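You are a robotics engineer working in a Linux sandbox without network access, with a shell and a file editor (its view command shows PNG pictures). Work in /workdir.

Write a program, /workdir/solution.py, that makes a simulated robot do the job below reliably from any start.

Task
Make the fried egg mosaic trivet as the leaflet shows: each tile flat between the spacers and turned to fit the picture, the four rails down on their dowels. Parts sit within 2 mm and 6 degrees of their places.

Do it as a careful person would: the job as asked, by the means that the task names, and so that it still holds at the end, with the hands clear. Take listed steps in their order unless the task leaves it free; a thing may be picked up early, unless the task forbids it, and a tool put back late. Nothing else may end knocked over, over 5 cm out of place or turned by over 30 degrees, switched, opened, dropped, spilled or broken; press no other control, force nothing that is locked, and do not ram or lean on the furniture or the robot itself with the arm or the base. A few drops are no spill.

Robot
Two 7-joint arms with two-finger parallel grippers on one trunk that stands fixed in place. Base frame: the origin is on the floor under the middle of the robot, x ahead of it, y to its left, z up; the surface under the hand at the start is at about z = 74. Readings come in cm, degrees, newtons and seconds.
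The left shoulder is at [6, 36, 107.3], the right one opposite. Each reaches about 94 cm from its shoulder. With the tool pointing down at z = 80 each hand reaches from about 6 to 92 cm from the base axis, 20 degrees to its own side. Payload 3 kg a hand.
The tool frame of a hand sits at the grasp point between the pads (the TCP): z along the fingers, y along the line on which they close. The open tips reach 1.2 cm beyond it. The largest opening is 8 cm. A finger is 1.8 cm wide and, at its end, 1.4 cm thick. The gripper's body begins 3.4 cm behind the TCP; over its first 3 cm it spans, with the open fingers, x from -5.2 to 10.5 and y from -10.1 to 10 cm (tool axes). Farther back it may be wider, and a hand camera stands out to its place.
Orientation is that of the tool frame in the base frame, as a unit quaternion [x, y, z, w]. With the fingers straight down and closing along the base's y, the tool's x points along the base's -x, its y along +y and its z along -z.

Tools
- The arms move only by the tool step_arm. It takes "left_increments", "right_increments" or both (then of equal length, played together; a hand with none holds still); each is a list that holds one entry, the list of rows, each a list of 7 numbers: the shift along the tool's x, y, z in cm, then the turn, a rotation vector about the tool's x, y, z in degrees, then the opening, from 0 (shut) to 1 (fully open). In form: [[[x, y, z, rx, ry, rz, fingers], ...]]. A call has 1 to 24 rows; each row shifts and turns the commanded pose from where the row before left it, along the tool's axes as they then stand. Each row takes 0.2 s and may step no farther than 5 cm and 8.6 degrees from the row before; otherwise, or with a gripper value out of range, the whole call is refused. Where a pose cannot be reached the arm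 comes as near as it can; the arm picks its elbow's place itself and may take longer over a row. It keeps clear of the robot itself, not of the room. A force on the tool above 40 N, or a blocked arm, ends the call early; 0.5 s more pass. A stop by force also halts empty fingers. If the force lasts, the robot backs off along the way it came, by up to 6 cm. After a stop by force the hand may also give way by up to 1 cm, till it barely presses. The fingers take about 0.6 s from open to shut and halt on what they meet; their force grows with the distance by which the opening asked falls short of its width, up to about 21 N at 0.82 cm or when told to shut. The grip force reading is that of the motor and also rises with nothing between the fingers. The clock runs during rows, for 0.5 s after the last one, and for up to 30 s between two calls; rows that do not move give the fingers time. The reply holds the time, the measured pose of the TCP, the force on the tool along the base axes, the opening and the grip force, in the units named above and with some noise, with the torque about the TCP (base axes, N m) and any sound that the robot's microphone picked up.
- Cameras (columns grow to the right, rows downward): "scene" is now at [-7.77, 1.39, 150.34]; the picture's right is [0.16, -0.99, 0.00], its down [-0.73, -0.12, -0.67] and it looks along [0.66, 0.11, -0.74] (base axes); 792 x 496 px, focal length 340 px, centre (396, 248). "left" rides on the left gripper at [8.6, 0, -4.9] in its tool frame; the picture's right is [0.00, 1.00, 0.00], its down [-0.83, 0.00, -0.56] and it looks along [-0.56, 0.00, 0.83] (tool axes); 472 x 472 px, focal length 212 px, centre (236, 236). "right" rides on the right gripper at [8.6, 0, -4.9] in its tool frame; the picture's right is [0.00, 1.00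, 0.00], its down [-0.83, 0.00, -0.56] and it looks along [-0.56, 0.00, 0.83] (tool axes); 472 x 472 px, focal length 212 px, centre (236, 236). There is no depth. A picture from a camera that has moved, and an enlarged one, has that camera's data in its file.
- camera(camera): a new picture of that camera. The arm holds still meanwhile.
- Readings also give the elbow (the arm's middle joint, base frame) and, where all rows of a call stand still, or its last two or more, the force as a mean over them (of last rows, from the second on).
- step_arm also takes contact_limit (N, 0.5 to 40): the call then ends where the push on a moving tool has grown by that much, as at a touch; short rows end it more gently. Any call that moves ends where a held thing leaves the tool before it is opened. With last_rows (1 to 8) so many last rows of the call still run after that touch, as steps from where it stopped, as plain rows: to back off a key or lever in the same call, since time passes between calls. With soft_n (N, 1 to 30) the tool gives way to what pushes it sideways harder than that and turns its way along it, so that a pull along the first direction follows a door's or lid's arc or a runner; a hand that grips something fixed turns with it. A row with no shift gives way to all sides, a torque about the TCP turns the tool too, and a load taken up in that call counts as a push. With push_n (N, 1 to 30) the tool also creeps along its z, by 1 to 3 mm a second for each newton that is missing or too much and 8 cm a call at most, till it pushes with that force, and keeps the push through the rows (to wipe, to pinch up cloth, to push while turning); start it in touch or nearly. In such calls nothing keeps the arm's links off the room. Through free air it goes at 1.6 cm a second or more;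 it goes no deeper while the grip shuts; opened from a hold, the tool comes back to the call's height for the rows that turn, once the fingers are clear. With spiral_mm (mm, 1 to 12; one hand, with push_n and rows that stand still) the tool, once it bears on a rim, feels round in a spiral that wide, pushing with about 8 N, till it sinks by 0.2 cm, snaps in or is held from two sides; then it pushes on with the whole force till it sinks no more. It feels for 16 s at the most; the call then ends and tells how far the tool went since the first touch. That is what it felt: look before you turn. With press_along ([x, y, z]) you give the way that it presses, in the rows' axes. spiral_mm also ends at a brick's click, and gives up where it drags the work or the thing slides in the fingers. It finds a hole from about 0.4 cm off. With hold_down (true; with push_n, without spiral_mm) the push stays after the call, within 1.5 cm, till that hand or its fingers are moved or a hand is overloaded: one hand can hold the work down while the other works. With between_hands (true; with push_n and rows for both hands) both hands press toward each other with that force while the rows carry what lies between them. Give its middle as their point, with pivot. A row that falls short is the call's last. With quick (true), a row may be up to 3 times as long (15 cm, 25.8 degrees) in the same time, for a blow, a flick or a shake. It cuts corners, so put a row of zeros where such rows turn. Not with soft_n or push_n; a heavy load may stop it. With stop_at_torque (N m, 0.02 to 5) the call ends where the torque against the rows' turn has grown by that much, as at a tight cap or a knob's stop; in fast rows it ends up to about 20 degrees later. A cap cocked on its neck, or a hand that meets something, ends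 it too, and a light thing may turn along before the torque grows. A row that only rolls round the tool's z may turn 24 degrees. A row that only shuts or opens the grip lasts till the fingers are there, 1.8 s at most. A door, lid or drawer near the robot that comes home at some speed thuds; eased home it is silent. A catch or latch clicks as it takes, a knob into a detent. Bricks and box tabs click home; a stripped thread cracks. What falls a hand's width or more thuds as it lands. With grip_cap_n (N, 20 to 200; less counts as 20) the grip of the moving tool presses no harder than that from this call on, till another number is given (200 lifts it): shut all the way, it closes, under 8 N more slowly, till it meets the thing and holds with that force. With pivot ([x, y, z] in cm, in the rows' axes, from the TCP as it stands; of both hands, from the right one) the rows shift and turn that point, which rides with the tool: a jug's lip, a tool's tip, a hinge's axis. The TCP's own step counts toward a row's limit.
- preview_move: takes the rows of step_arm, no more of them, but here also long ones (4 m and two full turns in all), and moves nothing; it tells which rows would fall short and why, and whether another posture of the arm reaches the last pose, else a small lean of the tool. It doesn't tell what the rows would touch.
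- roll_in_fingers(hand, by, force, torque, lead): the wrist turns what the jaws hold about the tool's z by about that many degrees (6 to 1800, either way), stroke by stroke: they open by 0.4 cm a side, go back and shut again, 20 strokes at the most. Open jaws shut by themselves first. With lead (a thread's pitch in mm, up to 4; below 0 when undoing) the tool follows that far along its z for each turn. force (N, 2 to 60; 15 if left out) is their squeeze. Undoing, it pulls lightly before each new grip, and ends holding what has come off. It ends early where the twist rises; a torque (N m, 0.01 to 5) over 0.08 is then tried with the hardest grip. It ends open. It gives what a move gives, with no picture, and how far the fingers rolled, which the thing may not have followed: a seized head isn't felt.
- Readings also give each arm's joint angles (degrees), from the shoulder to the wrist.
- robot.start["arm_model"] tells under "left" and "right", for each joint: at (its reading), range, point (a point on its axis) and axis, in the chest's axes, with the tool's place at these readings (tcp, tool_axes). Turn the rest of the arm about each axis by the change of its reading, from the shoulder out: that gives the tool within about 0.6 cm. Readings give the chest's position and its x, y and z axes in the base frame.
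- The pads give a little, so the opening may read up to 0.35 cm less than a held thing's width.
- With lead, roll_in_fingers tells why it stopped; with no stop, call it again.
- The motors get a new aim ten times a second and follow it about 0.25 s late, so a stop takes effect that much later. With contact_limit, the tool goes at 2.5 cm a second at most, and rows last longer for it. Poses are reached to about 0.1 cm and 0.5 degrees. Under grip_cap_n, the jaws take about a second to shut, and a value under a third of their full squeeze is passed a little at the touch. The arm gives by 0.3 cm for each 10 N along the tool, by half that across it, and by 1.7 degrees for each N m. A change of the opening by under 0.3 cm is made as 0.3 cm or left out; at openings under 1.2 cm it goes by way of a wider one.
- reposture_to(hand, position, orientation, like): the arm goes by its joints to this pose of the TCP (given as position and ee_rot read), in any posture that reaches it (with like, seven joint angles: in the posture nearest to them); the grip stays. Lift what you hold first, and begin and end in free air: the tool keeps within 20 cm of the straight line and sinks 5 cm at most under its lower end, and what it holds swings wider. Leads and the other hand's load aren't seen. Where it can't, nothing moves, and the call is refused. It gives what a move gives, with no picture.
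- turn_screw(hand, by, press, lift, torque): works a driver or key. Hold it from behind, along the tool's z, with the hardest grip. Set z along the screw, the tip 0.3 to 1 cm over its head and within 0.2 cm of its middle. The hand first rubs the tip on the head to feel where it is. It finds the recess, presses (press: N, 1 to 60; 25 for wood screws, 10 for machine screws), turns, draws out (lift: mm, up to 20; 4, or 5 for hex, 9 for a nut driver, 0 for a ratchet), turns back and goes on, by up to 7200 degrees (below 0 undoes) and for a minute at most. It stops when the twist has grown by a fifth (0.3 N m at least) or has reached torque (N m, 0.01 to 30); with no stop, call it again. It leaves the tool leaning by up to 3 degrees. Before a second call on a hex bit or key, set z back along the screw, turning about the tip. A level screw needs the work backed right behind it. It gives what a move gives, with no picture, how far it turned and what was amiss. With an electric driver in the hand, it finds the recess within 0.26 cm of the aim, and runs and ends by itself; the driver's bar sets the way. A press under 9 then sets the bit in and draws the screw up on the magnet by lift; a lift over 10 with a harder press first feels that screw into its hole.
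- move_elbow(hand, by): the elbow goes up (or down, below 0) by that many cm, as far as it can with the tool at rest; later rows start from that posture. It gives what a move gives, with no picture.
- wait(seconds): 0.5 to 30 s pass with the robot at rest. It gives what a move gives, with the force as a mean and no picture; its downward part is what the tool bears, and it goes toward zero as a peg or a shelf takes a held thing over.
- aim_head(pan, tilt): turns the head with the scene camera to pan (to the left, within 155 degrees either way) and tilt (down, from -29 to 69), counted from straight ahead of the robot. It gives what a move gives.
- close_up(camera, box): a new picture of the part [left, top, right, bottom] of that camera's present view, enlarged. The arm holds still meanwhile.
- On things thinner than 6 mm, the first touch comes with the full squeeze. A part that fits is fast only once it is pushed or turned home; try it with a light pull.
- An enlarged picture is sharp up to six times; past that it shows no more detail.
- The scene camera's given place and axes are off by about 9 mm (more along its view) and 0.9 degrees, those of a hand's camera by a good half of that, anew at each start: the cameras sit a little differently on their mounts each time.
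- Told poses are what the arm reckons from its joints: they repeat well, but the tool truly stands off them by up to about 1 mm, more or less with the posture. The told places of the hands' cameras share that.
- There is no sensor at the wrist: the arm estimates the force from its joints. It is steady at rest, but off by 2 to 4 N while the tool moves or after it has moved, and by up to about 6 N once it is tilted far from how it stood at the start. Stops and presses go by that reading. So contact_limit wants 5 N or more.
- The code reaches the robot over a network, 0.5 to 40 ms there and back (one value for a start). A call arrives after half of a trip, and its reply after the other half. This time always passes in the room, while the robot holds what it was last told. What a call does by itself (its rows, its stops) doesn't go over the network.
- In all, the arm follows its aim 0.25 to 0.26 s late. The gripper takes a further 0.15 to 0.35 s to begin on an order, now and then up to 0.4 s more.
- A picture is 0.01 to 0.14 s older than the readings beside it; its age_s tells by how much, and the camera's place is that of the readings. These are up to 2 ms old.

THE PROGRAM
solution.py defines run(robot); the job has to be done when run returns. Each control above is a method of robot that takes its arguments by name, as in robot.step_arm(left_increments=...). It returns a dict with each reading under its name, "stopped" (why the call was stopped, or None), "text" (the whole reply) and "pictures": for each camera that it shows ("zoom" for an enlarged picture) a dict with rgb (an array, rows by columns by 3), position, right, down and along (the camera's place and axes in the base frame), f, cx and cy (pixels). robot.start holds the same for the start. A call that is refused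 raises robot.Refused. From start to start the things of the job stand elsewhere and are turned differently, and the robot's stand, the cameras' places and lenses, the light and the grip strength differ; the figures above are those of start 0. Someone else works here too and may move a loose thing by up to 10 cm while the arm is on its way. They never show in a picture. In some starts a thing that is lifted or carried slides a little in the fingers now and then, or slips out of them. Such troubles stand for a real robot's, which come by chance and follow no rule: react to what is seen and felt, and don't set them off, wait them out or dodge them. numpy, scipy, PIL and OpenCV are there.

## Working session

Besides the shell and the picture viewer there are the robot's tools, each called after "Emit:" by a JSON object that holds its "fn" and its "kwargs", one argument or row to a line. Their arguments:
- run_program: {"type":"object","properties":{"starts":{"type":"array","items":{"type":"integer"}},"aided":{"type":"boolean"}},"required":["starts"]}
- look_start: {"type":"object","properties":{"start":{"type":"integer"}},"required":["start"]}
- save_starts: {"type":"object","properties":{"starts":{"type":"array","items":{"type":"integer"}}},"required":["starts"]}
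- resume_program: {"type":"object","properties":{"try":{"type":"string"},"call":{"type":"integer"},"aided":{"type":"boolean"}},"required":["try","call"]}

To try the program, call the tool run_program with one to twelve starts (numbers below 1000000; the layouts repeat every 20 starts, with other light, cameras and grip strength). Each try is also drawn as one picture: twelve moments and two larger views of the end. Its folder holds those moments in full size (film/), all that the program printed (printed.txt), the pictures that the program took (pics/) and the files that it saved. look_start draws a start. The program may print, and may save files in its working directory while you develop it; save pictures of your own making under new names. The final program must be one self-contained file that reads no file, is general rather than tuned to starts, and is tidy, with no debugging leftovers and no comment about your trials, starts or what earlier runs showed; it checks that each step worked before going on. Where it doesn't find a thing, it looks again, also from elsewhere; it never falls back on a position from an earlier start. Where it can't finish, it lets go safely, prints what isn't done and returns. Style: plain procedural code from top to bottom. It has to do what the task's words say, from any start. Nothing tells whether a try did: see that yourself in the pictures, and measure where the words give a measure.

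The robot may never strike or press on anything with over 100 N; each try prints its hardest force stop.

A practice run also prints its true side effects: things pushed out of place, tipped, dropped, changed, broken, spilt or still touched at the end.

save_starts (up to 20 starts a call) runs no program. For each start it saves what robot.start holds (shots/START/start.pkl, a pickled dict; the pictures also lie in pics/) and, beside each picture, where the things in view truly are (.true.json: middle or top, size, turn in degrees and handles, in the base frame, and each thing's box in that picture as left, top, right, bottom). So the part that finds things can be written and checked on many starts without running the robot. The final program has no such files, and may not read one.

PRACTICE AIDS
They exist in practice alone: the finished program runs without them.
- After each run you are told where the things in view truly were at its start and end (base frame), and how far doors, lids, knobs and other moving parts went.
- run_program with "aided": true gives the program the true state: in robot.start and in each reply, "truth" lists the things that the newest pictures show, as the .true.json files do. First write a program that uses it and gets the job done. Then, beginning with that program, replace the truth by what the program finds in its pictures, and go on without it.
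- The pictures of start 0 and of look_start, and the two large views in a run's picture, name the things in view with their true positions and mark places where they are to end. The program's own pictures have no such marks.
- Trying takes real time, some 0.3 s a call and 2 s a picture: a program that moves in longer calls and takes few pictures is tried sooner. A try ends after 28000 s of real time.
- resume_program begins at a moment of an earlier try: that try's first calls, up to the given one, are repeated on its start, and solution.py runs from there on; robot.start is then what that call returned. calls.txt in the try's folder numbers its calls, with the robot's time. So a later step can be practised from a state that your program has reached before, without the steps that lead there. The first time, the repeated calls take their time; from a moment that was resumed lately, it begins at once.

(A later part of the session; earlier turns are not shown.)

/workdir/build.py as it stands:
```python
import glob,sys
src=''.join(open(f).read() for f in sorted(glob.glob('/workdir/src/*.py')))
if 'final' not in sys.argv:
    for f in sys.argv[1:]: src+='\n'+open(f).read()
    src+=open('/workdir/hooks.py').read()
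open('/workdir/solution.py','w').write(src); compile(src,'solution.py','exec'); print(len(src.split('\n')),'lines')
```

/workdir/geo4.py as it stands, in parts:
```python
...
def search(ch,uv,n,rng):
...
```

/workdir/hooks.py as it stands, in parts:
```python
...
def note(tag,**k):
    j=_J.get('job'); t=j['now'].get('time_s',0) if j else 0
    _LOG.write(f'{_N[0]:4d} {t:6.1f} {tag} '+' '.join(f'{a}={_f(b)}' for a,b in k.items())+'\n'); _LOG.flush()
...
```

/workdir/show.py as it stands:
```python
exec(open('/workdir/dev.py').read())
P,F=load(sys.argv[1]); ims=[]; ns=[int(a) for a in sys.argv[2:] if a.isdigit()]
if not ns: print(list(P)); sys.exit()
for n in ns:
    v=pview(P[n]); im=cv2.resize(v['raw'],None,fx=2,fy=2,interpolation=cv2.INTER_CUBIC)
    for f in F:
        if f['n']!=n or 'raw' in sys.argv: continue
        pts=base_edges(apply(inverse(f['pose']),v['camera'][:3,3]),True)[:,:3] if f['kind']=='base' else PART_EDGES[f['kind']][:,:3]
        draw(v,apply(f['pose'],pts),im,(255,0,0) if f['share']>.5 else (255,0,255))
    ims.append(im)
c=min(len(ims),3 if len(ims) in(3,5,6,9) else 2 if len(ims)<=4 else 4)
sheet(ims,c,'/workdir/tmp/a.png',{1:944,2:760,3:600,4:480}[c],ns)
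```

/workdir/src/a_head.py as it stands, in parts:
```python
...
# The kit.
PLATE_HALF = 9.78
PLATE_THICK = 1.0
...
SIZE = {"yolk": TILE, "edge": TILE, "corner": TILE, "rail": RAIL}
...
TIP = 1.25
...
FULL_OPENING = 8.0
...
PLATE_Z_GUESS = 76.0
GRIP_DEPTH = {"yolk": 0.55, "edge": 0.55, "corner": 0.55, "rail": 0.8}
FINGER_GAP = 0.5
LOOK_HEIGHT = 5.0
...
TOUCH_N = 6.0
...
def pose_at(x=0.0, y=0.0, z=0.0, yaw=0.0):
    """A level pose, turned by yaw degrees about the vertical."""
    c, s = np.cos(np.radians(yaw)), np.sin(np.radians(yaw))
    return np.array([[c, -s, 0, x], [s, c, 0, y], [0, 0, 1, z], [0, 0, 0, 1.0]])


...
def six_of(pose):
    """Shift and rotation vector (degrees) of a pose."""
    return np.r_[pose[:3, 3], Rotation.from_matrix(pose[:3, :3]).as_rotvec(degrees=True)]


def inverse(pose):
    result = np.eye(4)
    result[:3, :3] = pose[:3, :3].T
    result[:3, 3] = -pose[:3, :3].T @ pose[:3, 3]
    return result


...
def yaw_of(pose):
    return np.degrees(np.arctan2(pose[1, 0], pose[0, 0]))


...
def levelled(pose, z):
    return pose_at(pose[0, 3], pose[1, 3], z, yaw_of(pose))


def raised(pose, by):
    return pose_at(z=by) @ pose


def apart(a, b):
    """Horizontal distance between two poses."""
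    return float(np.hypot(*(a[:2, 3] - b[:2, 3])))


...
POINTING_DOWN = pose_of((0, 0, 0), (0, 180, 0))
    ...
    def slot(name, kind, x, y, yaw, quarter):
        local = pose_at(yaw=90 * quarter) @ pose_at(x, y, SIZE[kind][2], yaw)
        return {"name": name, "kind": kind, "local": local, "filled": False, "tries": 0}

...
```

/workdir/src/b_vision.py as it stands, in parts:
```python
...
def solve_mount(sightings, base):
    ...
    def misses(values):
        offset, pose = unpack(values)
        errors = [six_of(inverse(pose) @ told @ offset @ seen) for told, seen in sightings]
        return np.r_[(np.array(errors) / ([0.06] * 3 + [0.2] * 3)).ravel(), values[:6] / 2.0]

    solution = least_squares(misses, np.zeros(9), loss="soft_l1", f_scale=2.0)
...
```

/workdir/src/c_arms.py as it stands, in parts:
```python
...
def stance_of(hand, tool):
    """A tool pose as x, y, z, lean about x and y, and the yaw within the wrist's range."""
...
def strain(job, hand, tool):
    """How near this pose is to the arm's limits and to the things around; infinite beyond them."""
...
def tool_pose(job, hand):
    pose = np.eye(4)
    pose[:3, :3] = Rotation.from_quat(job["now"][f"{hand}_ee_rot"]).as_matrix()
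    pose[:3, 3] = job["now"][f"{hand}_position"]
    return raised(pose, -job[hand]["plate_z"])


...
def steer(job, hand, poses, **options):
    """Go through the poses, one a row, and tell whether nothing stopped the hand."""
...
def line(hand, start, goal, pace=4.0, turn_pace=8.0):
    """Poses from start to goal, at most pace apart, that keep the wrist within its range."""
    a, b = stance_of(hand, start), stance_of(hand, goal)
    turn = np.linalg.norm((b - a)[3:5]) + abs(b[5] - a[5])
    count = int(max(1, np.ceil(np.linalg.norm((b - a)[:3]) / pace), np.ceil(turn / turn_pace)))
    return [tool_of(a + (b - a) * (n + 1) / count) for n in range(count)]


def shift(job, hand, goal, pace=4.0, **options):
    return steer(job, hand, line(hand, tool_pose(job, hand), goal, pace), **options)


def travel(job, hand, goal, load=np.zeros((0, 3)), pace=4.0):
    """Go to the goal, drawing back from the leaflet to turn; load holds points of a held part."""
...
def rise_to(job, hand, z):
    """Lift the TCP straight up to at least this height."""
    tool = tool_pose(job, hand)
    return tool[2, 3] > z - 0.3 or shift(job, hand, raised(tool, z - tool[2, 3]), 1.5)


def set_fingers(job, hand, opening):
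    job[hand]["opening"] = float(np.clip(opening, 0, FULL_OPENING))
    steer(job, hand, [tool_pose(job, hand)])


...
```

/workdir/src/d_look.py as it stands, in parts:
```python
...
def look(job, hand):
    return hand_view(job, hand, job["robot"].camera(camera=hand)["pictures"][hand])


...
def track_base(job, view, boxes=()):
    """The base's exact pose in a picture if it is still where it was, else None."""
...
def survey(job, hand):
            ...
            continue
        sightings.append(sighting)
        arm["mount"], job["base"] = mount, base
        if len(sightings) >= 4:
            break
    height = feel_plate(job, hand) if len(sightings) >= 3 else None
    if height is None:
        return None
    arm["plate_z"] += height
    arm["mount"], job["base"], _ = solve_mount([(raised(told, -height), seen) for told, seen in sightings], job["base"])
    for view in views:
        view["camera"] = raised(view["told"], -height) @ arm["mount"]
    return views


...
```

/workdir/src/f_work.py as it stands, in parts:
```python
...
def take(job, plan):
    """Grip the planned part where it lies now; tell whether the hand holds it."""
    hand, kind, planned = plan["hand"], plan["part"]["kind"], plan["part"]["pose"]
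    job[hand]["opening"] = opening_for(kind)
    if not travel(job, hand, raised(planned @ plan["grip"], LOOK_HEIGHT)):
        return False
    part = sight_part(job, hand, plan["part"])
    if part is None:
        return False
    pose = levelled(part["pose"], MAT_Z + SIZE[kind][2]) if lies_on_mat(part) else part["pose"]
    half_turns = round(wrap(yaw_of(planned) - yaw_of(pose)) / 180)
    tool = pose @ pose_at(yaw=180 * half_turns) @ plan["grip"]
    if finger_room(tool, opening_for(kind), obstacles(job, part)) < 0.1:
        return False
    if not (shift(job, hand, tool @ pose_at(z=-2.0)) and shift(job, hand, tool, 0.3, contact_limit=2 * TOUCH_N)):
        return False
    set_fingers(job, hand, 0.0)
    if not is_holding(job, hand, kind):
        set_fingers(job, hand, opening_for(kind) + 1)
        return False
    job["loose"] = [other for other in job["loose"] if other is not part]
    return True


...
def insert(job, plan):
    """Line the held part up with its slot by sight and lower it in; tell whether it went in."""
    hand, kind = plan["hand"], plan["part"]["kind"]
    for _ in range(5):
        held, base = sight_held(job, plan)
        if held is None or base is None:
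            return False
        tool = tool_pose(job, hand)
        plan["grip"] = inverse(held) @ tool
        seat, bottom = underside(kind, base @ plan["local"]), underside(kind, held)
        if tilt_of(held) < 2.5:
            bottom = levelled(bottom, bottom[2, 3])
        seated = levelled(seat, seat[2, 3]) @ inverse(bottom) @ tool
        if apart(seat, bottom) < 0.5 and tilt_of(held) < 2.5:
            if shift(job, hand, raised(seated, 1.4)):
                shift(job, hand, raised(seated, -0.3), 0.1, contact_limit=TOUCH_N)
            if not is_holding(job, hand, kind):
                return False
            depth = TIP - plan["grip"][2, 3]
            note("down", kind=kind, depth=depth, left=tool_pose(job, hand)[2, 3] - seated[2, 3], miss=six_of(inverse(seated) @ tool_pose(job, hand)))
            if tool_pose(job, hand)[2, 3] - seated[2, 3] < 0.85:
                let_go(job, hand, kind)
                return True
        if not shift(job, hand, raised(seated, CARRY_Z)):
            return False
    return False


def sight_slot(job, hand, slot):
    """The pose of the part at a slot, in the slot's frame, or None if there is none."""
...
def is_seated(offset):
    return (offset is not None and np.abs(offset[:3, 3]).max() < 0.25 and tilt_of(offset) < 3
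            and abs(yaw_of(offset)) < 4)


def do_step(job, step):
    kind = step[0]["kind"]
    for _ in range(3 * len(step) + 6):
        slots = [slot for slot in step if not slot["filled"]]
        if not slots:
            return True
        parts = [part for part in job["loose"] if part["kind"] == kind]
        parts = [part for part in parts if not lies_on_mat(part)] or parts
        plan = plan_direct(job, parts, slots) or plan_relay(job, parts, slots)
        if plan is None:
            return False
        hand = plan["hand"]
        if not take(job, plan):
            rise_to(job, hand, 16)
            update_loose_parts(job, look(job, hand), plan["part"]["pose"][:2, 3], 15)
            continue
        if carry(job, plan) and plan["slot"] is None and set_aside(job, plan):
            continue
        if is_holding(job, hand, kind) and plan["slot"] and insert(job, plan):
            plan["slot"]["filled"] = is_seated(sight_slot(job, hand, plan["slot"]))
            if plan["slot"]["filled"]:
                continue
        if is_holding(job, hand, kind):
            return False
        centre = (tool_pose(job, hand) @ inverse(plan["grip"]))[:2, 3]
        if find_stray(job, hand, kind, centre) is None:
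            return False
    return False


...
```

```bash
cd /workdir && python - <<'EOF'
s=open('src/a_head.py').read()
s=s.replace('PLATE_HALF = 9.78','PLATE_HALF = 9.77').replace('"yolk": 0.55, "edge": 0.55, "corner": 0.55, "rail": 0.8','"yolk": 0.48, "edge": 0.48, "corner": 0.48, "rail": 0.7')
open('src/a_head.py','w').write(s)
s=open('src/b_vision.py').read()
s=s.replace('''        errors = [six_of(inverse(pose) @ told @ offset @ seen) for told, seen in sightings]
        return np.r_[(np.array(errors) / ([0.06] * 3 + [0.2] * 3)).ravel(), values[:6] / 2.0]
''','''        errors = [six_of(inverse(pose) @ told @ offset @ seen) / (0.06, 0.06, 0.003 * told[2, 3], 0.2, 0.2, 0.2)
                  for told, seen in sightings]
        return np.concatenate(errors + [values[:6] / 2.0])
''')
open('src/b_vision.py','w').write(s)
s=open('src/d_look.py').read()
s=s.replace('''    arm["plate_z"] += height
    arm["mount"], job["base"], _''','''    near = look(job, hand)
    base = track_base(job, near)
    if base is not None:
        sightings += [(near["told"], inverse(near["camera"]) @ base)] * 2
    arm["plate_z"] += height
    arm["mount"], job["base"], _''')
open('src/d_look.py','w').write(s)
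s=open('src/f_work.py').read()
s=s.replace('''    set_fingers(job, hand, 0.0)
    if not is_holding''','''    set_fingers(job, hand, SIZE[kind][1] - 0.1)
    set_fingers(job, hand, 0.0)
    if not is_holding''')
s=s.replace('''            if tool_pose(job, hand)[2, 3] - seated[2, 3] < 0.85:''','''            if tool_pose(job, hand)[2, 3] - seated[2, 3] < (0.75 if kind == "rail" else max(0.6, depth + 0.35)):''')
s=s.replace('''def do_step(job, step):''','''def nudge(job, hand, slot, offset):
    """Press shut fingers on a tile that rides on the spacers and slide it into its cell."""
    seat = job["base"] @ slot["local"]
    start = levelled(seat @ offset, (seat @ offset)[2, 3])
    touches = [pose_at(z=TIP, yaw=yaw) @ POINTING_DOWN for yaw in range(0, 360, 90)]
    here = tool_pose(job, hand)
    touch = min(touches, key=lambda touch: strain(job, hand, start @ touch) + strain(job, hand, seat @ touch)
                + 0.01 * abs((stance_of(hand, start @ touch) - stance_of(hand, here))[5]))
    job[hand]["opening"] = 0.0
    if travel(job, hand, raised(start @ touch, LOOK_HEIGHT)) and shift(job, hand, raised(start @ touch, 1.0)):
        shift(job, hand, raised(start @ touch, -0.6), 0.1, contact_limit=TOUCH_N)
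        tool = tool_pose(job, hand)
        goal = levelled(seat, start[2, 3]) @ inverse(start) @ tool
        steer(job, hand, line(hand, tool, goal, 0.08, 1.5)[:20] + [goal] * 4, push_n=TOUCH_N + 1)
        note("nudged", z=tool_pose(job, hand)[2, 3] - TIP, F=np.array(job["now"][hand + "_force"]))
    rise_to(job, hand, 2.5 + TIP)
    job[hand]["opening"] = FULL_OPENING / 2
    rise_to(job, hand, LOOK_HEIGHT + 2)


def settle(job, hand, slot):
    """Check that a part sits in its slot, and help it in if it nearly does."""
    for _ in range(4):
        offset = sight_slot(job, hand, slot)
        if offset is None or is_seated(offset):
            return offset is not None
        if slot["kind"] == "rail" or apart(offset, np.eye(4)) > 1.3 or abs(yaw_of(offset)) > 25:
            return False
        nudge(job, hand, slot, offset)
    return False


def do_step(job, step):''')
s=s.replace('is_seated(sight_slot(job, hand, plan["slot"]))','settle(job, hand, plan["slot"])')
open('src/f_work.py','w').write(s)
EOF
cat > lg.py <<'EOF'
"""Compact log: one line for each ordinary part, everything else in full."""
import sys,glob,re
for pat in sys.argv[1:]:
  for d in sorted(glob.glob(f'/workdir/runs/*{pat}')):
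    print('==',d.split('/')[-1]); cur=''
    for l in open(d+'/log.txt'):
        l=l.rstrip().replace('-0.00','0').replace('0.00','0').replace('ok=(True, True) ','')
        l=re.sub(r'(?<![\d.])0\.(\d)',r'.\1',l)
        w=l.split(None,3)
        if len(w)<3 or not w[0].isdigit(): print(l); continue
        tag=w[2]; rest=w[3] if len(w)>3 else ''
        if 'changed by as m' in l or tag=='find_base': continue
        if tag=='plan_direct' and 'hand=' in l:
            if cur: print(cur)
            m=re.search(r'hand=(\w).* to=(.*) part=.*grip=\[(\S+) (\S+) \S+ (\S+) (\S+) (\S+)\] cost=(\S+)',l)
            cur=f"{w[0]} {m[1]} {m[2].replace(' tile','')} c{m[8]}"+(f' off{m[3]},{m[4]}' if (m[3],m[4])!=('0','0') else '')+(f' lean{m[5]},{m[6]}' if (m[5],m[6])!=('0','0') else ''); continue
        if tag=='sight_part' and 'None' not in l:
            v=[float(x) for x in re.findall(r'-?[\d.]+',rest)]
            if max(map(abs,v[:3]))>.35: cur+=' SHIFTED'+rest
            continue
        if tag=='sight_held' and 'False' not in l:
            v=[float(x) for x in re.findall(r'-?[\d.]+',rest)]
            odd=max(map(abs,v[:3]))>.3 or max(map(abs,v[3:6]))>2 or v[6]<.8 or v[13]<.7
            cur+=' HELD'+rest if odd else ' h'; continue
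        if tag=='down': m=re.search(r'depth=(\S+) left=(\S+)',l); cur+=f' d{m[1]} l{m[2]}'; continue
        if tag=='slot':
            v=[float(x) for x in re.findall(r'-?[\d.]+',rest.split('off=')[1])]
            odd=max(map(abs,v[:3]))>.11 or max(map(abs,v[3:5]))>1.2 or v[6]<.75 or v[7]<.6
            cur+=' SLOT'+rest.split('off=')[1] if odd else ' ok'; continue
        if cur: print(cur); cur=''
        print('   ',w[0],tag,re.sub(r'; the comm.*? at=',' at=',rest)[:230])
    if cur: print(cur)
EOF
python build.py
```

```text
1430 lines
```

Emit:
{"fn": "run_program", "kwargs": {
  "starts": [2,5],
  "aided": true
}}

```text
start 2: the program ran to its end; ended at 488 s after 408 calls; force stops 0; side effects: trivet rail0 is still touched; picture: runs/009_start2/film.png
truly, at the start (base frame, cm): trivet base middle [57.7, 3.3, 75.9], turned -90.0 degrees; yolk tile middle [44.3, 26.4, 75.2], turned -91.0 degrees; edge tile middle [59.3, 18.8, 75.2], turned 177.0 degrees; edge tile middle [51.6, -12.2, 75.2], turned -94.0 degrees; corner tile middle [61.0, -10.8, 75.2], turned -103.0 degrees; frame rail middle [42.7, 3.4, 75.4], turned -90.0 degrees; yolk tile middle [51.8, 26.3, 75.2], turned -91.0 degrees; edge tile middle [66.6, -19.8, 75.2], turned -89.0 degrees; edge tile middle [59.3, 26.3, 75.2], turned 1.0 degrees; corner tile middle [59.1, -19.7, 75.2], turned 5.0 degrees; frame rail middle [70.6, 4.8, 75.4], turned -92.0 degrees; yolk tile middle [53.7, 18.4, 75.2], turned -20.0 degrees; edge tile middle [44.1, -19.6, 75.2], turned 177.0 degrees; edge tile middle [45.4, -12.5, 75.2], turned -156.0 degrees; corner tile middle [51.6, -19.7, 75.2], turned -2.0 degrees; frame rail middle [55.9, 34.8, 75.4], turned 0.0 degrees
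truly, at the end (base frame, cm): trivet base middle [57.7, 3.3, 75.9], turned -90.0 degrees; yolk tile middle [59.8, 1.3, 76.4], turned -90.0 degrees; edge tile middle [63.7, 1.3, 76.4], turned -90.0 degrees; edge tile middle [63.7, 5.2, 76.4], turned -90.0 degrees; corner tile middle [51.7, -2.7, 76.4], turned -180.0 degrees; frame rail middle [42.0, 40.0, 103.0], turned 0.0 degrees; yolk tile middle [55.8, 1.3, 76.4], turned 179.0 degrees; edge tile middle [55.7, -2.7, 76.4], turned 180.0 degrees; edge tile middle [51.8, 5.4, 76.4], turned 90.0 degrees; corner tile middle [63.7, -2.8, 76.4], turned -90.0 degrees; frame rail middle [70.6, 4.8, 75.4], turned -92.0 degrees; yolk tile middle [59.8, 5.3, 76.4], turned 1.0 degrees; edge tile middle [59.8, 9.3, 76.4], turned -1.0 degrees; edge tile middle [59.7, -2.8, 76.4], turned 180.0 degrees; corner tile middle [51.8, 9.3, 76.4], turned 90.0 degrees; frame rail middle [48.7, 2.6, 76.6], turned -90.0 degrees
Not done: 3 from right rail

start 5: the program ran to its end; ended at 467 s after 388 calls; force stops 0; side effects: trivet rail3 is still touched; picture: runs/009_start5/film.png
truly, at the start (base frame, cm): trivet base middle [51.8, 13.8, 75.9], turned -92.0 degrees; yolk tile middle [38.4, 35.7, 75.2], turned 4.0 degrees; edge tile middle [53.9, 29.2, 75.2], turned 175.0 degrees; edge tile middle [45.2, -1.5, 75.2], turned -96.0 degrees; corner tile middle [52.7, -1.7, 75.2], turned 2.0 degrees; frame rail middle [36.8, 14.4, 75.4], turned -92.0 degrees; yolk tile middle [46.7, 37.0, 75.2], turned -93.0 degrees; edge tile middle [59.9, -9.5, 75.2], turned -91.0 degrees; edge tile middle [55.4, 34.8, 75.2], turned -76.0 degrees; corner tile middle [52.4, -9.2, 75.2], turned 3.0 degrees; frame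 rail middle [65.0, 13.3, 75.4], turned -92.0 degrees; yolk tile middle [46.4, 28.3, 75.2], turned -172.0 degrees; edge tile middle [37.4, -8.7, 75.2], turned 175.0 degrees; edge tile middle [37.7, -1.2, 75.2], turned -8.0 degrees; corner tile middle [44.9, -8.9, 75.2], turned -3.0 degrees; frame rail middle [51.0, 45.4, 75.4], turned -2.0 degrees
truly, at the end (base frame, cm): trivet base middle [47.7, 14.5, 75.9], turned -93.0 degrees; yolk tile middle [49.6, 12.5, 76.4], turned -93.0 degrees; edge tile middle [53.6, 12.3, 76.4], turned -93.0 degrees; edge tile middle [53.9, 16.2, 76.4], turned -93.0 degrees; corner tile middle [54.0, 20.2, 76.4], turned -3.0 degrees; frame rail middle [37.0, 14.4, 75.6], turned -93.0 degrees; yolk tile middle [49.8, 16.4, 76.4], turned -2.0 degrees; edge tile middle [50.0, 20.4, 76.4], turned -3.0 degrees; edge tile middle [41.7, 12.8, 76.4], turned 88.0 degrees; corner tile middle [42.0, 20.8, 76.4], turned 87.0 degrees; frame rail middle [65.0, 13.3, 75.4], turned -92.0 degrees; yolk tile middle [45.8, 16.7, 76.4], turned 87.0 degrees; edge tile middle [45.4, 8.7, 76.4], turned 177.0 degrees; edge tile middle [41.9, 16.9, 76.4], turned 87.0 degrees; corner tile middle [41.4, 8.9, 76.4], turned 177.0 degrees; frame rail middle [51.0, 45.4, 75.4], turned -2.0 degrees
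Not done: 4 from near rail
```

```bash
cd /workdir && python lg.py '009_*'
```

```text
== 009_start2
    15 survey hand=right n=4 mount=[-.19 .07 .24 .42 .09 -.32] z=76.04 base=[57.70 3.29 0 0 0 -.49]
    30 survey hand=left n=4 mount=[-.12 .30 -.33 -.11 -.07 .09] z=76.02 base=[57.70 3.37 0 0 0 -.37]
    30 get_ready r=True leaflet=[77.70 -3.38 -1.40 0 0 -9.00] kinds=cccceeeeeeeerrrryyyy
31 l far left yolk c.40
    36 STOP why=in row 1 (left hand): the held thing left the tool at=[53.65 18.51 76.44] F=[1.00 .50 -1.40] w=3.49
 h d.45 l-.02 ok
49 l near left yolk c.67
    54 STOP why=in row 1 (left hand): the held thing left the tool at=[66.91 26.26 76.50] F=[-1.00 -.30 -.90] w=3.49
 h d.38 l-.02 ok
67 l near right yolk c.64
    72 STOP why=in row 1 (left hand): the held thing left the tool at=[51.91 26.41 76.47] F=[-.30 .40 .40] w=3.49
 h d.44 l0 ok
85 l far right yolk c2.33 h d.62 l.63 SLOT[.15 .03 .15 .07 -5.52 .06] share=.90 face=.67
    106 nudged z=1.14 F=[-3.50 1.40 5.70]
 ok
111 l far edge 1 c.47 h d.45 l.02 ok
129 l left edge 1 c.42
    134 STOP why=in row 1 (left hand): the held thing left the tool at=[66.84 18.78 76.48] F=[1.70 0 -2.00] w=3.49
 h d.45 l0 ok
147 l far edge 2 c1.81
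    152 STOP why=in row 1 (left hand): the held thing left the tool at=[59.29 18.76 76.45] F=[2.00 .40 -1.50] w=3.49
 h d.46 l.46 ok
167 r left edge 2 c2.11
    172 STOP why=in row 1 (right hand): the held thing left the tool at=[44.12 -19.67 76.50] F=[1.60 .20 -.10] w=3.49
 HELDheld=([-.07 -.01 -.15 -.04 -4.12 -.56], .86) base=([0 -.02 -.05 .07 .22 -.09], .81) HELDheld=([.07 0 .01 -.37 -.03 -.07], .79) base=([-.02 .06 -.01 .03 .13 .07], .82) d.34 l.43 ok
188 r near edge 1 c.55 h d.48 l-.01 ok
206 r right edge 1 c.46
    211 STOP why=in row 1 (right hand): the held thing left the tool at=[45.37 -12.53 76.48] F=[-.40 -.10 0] w=3.49
 h d.51 l.04 ok
226 l near edge 2 c2.16
    231 STOP why=in row 1 (left hand): the held thing left the tool at=[59.29 26.33 76.45] F=[.30 -1.60 .10] w=3.49
 h d.44 l.47 ok
246 r right edge 2 c5.97
    251 STOP why=in row 1 (right hand): the held thing left the tool at=[66.55 -19.85 76.42] F=[.60 -.40 -.50] w=3.49
 HELDheld=([-.06 -.03 .12 .01 2.75 .01], .88) base=([.04 -.03 -.01 -.02 .15 -.13], .86) HELDheld=([-.01 0 0 .18 1.16 .06], .66) base=([.01 .01 -.04 0 .18 .04], .85) d.59 l.65 ok
267 r far left corner c2.99 off.70,0
    272 STOP why=in row 1 (right hand): the held thing left the tool at=[67.24 -12.15 76.48] F=[1.60 -1.00 -1.30] w=3.49
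 h d.49 l.50 ok
285 r near right corner c3.16 off.70,0
    290 STOP why=in row 1 (right hand): the held thing left the tool at=[60.89 -11.44 76.46] F=[.70 .50 0] w=3.49
 HELDheld=([-.41 .05 -.26 -1.21 4.49 1.19], .87) base=([.01 -.04 -.03 -.04 .08 -.10], .81) HELDheld=([.45 -.07 .28 .38 -4.16 -.91], .95) base=([-.05 .04 -.02 .03 .13 0], .83) HELDheld=([-.44 .10 -.22 -.87 4.02 1.57], .83) base=([.03 -.02 -.05 -.15 .16 -.01], .82) HELDheld=([.42 -.14 .23 1.01 -3.98 -1.62], .91) base=([-.03 -.01 -.09 -.07 .22 .05], .83) h d.47 l.47 SLOT[.04 -.01 .07 -.31 -5.33 -.25] share=1.00 face=1.00
    318 nudged z=.88 F=[-.20 0 6.90]
 ok
323 r near left corner c3.06 off.70,0 HELDheld=([.08 .11 -.01 -.20 -.14 .02], 1.00) base=([-.03 0 .03 .03 -.02 .09], .69) d.48 l.47 ok
341 r far right corner c3.46 off.70,0 h d.44 l.41 ok
361 l near rail c1.94 h d.73 l.38 ok
377 l right rail c1.68 h d.69 l1.03 h d.68 l1.00 h d.70 l1.09 h d.70 l1.11 h d.72 l1.03
    405 insert r=False
    408 end real=655.66
== 009_start5
    15 survey hand=right n=4 mount=[-.55 -.12 .39 -.19 .02 .03] z=75.98 base=[51.79 13.72 0 0 0 -2.21]
    30 survey hand=left n=4 mount=[-.05 .04 -.26 -.32 -.14 .17] z=75.96 base=[51.71 13.79 0 0 0 -2.30]
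    30 get_ready r=True leaflet=[76.46 17.29 -1.40 0 0 -1.00] kinds=cccceeeeeeeerrrryyyy
31 l near left yolk c.39
    36 STOP why=in row 1 (left hand): the held thing left the tool at=[46.49 28.42 76.43] F=[-1.10 -.30 1.00] w=3.49
 h d.41 l-.06 ok
49 l far left yolk c.64
    54 STOP why=in row 1 (left hand): the held thing left the tool at=[46.59 36.97 76.40] F=[-1.80 2.20 1.60] w=3.49
 h d.46 l-.04 ok
67 l near right yolk c.66
    72 STOP why=in row 1 (left hand): the held thing left the tool at=[61.65 36.40 76.47] F=[-1.40 .70 .60] w=3.49
 h d.38 l-.03 ok
85 l far right yolk c2.29
    90 STOP why=in row 1 (left hand): the held thing left the tool at=[38.19 35.57 76.38] F=[-1.40 .60 1.00] w=3.49
 h d.63 l.64 ok
103 l far edge 1 c.46
    108 STOP why=in row 1 (left hand): the held thing left the tool at=[45.04 -1.46 76.35] F=[-2.70 -.10 .50] w=3.49
 h d.55 l.05 ok
121 l left edge 1 c.42 h d.37 l-.06 ok
139 l far edge 2 c1.80 h d.44 l.42 ok
157 l left edge 2 c2.14
    162 STOP why=in row 1 (left hand): the held thing left the tool at=[59.81 -9.46 76.35] F=[-2.00 1.30 .60] w=3.49
 h d.57 l.56 ok
175 l near edge 1 c.45
    180 STOP why=in row 1 (left hand): the held thing left the tool at=[55.28 34.70 76.46] F=[-1.90 .50 -.40] w=3.49
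 h d.42 l-.02 ok
194 l right edge 1 c.57
    199 STOP why=in row 1 (left hand): the held thing left the tool at=[38.75 29.84 76.41] F=[-.80 .10 -.40] w=3.49
 h d.52 l.02 ok
212 l near edge 2 c2.05 h d.41 l.43 ok
230 l right edge 2 c2.29
    235 STOP why=in row 1 (left hand): the held thing left the tool at=[37.47 -8.63 76.38] F=[-2.00 .20 1.20] w=3.49
 h d.45 l.46 ok
248 l far left corner c2.85 off.70,0
    253 STOP why=in row 1 (left hand): the held thing left the tool at=[53.34 -1.62 76.43] F=[-2.70 .80 -.20] w=3.49
    256 STOP why=in row 4 (left hand): the held thing left the tool at=[55.61 7.57 79.47] F=[-.90 1.10 .20] w=0
    256 travel r=False
    256 carry r=False
    260 spot_stray centre=[54.91 7.57] r=[54.18 2.79 .43 27.42 .13 -3.78] score=.85 truth=((c, (54.30, 3.00, 76.00), -3.00, 27))
261 l far left corner c9.64 h d.33 l.49 ok
280 l near left corner c3.44 off.70,0
    285 STOP why=in row 1 (left hand): the held thing left the tool at=[52.91 -9.23 76.42] F=[-1.40 -.70 1.60] w=3.49
 h d.44 l.42 ok
298 l near right corner c3.44 off.70,0
    303 STOP why=in row 1 (left hand): the held thing left the tool at=[45.52 -8.98 76.40] F=[-2.70 1.90 1.30] w=3.49
 h d.48 l.48 ok
316 l far right corner c3.71 off0,-.70
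    321 STOP why=in row 1 (left hand): the held thing left the tool at=[60.86 .34 76.33] F=[-1.20 2.20 1.50] w=3.49
 HELDheld=([.01 -.04 .06 .53 -.34 .24], 1.00) base=([.08 -.02 0 -.17 0 -.11], .64) d.54 l.54 ok
334 l near rail c2.14 h d.84 l.43 SLOT[.12 -.11 .30 .31 -1.66 -.04] share=.92 face=1.00
    352 spot_stray centre=[42.68 13.27] r=[42.78 13.33 1.20 -4.86 -4.41 87.54] score=.92 truth=((f, (42.80, 13.30, 76.60), -92.00, 0))
    352 plan_direct r=None
    353 plan_relay hand=left to=[37.72 14.36 .10 0 0 87.71] part=[42.78 13.33] grip=[0 .28 .72 0 20.38 178.84] cost=6.36
367 l near rail c1.51
    369 sight_part r=None
    369 take r=False
374 r near rail c2.20 HELDheld=([-.14 -.05 -.10 1.00 .44 .03], .92) base=([-.07 .44 -.01 -.27 .04 -.65], .51)
    385 sight_held ok=(True, False) held=([.03 .02 .02 .50 -.05 -.01], .99) base=([0 .02 .01 -.25 .08 .09], .46)
    385 insert r=False
    388 end real=613.33
```

```bash
cd /workdir && python show.py 009_start2 | tr ',' '\n' | tail -22 | tr '\n' ' '; python show.py 009_start2 371 376 387 391 296 299 && cp tmp/a.png tmp/b.png; python show.py 009_start5 344 349 382 385
```

```text
 314  321  322  325  332  333  339  340  343  350  351  357  358  363  370  376  379  386  390  394  398  402] Traceback (most recent call last):
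  File "/workdir/show.py", line 5, in <module>
    v=pview(P[n]); im=cv2.resize(v['raw'],None,fx=2,fy=2,interpolation=cv2.INTER_CUBIC)
            ~^^^
KeyError: 371
Traceback (most recent call last):
  File "/workdir/show.py", line 5, in <module>
    v=pview(P[n]); im=cv2.resize(v['raw'],None,fx=2,fy=2,interpolation=cv2.INTER_CUBIC)
            ~^^^
KeyError: 344
```

```bash
cd /workdir && python show.py 009_start2 370 376 386 390 295 298; cp tmp/a.png tmp/b.png; python show.py 009_start5 | tr ',' '\n' | tail -12 | tr '\n' ' '; python show.py 009_start5 343 349 383 385
```

```text
 336  343  349  351  352  355  356  369  371  376  383  385] 
```

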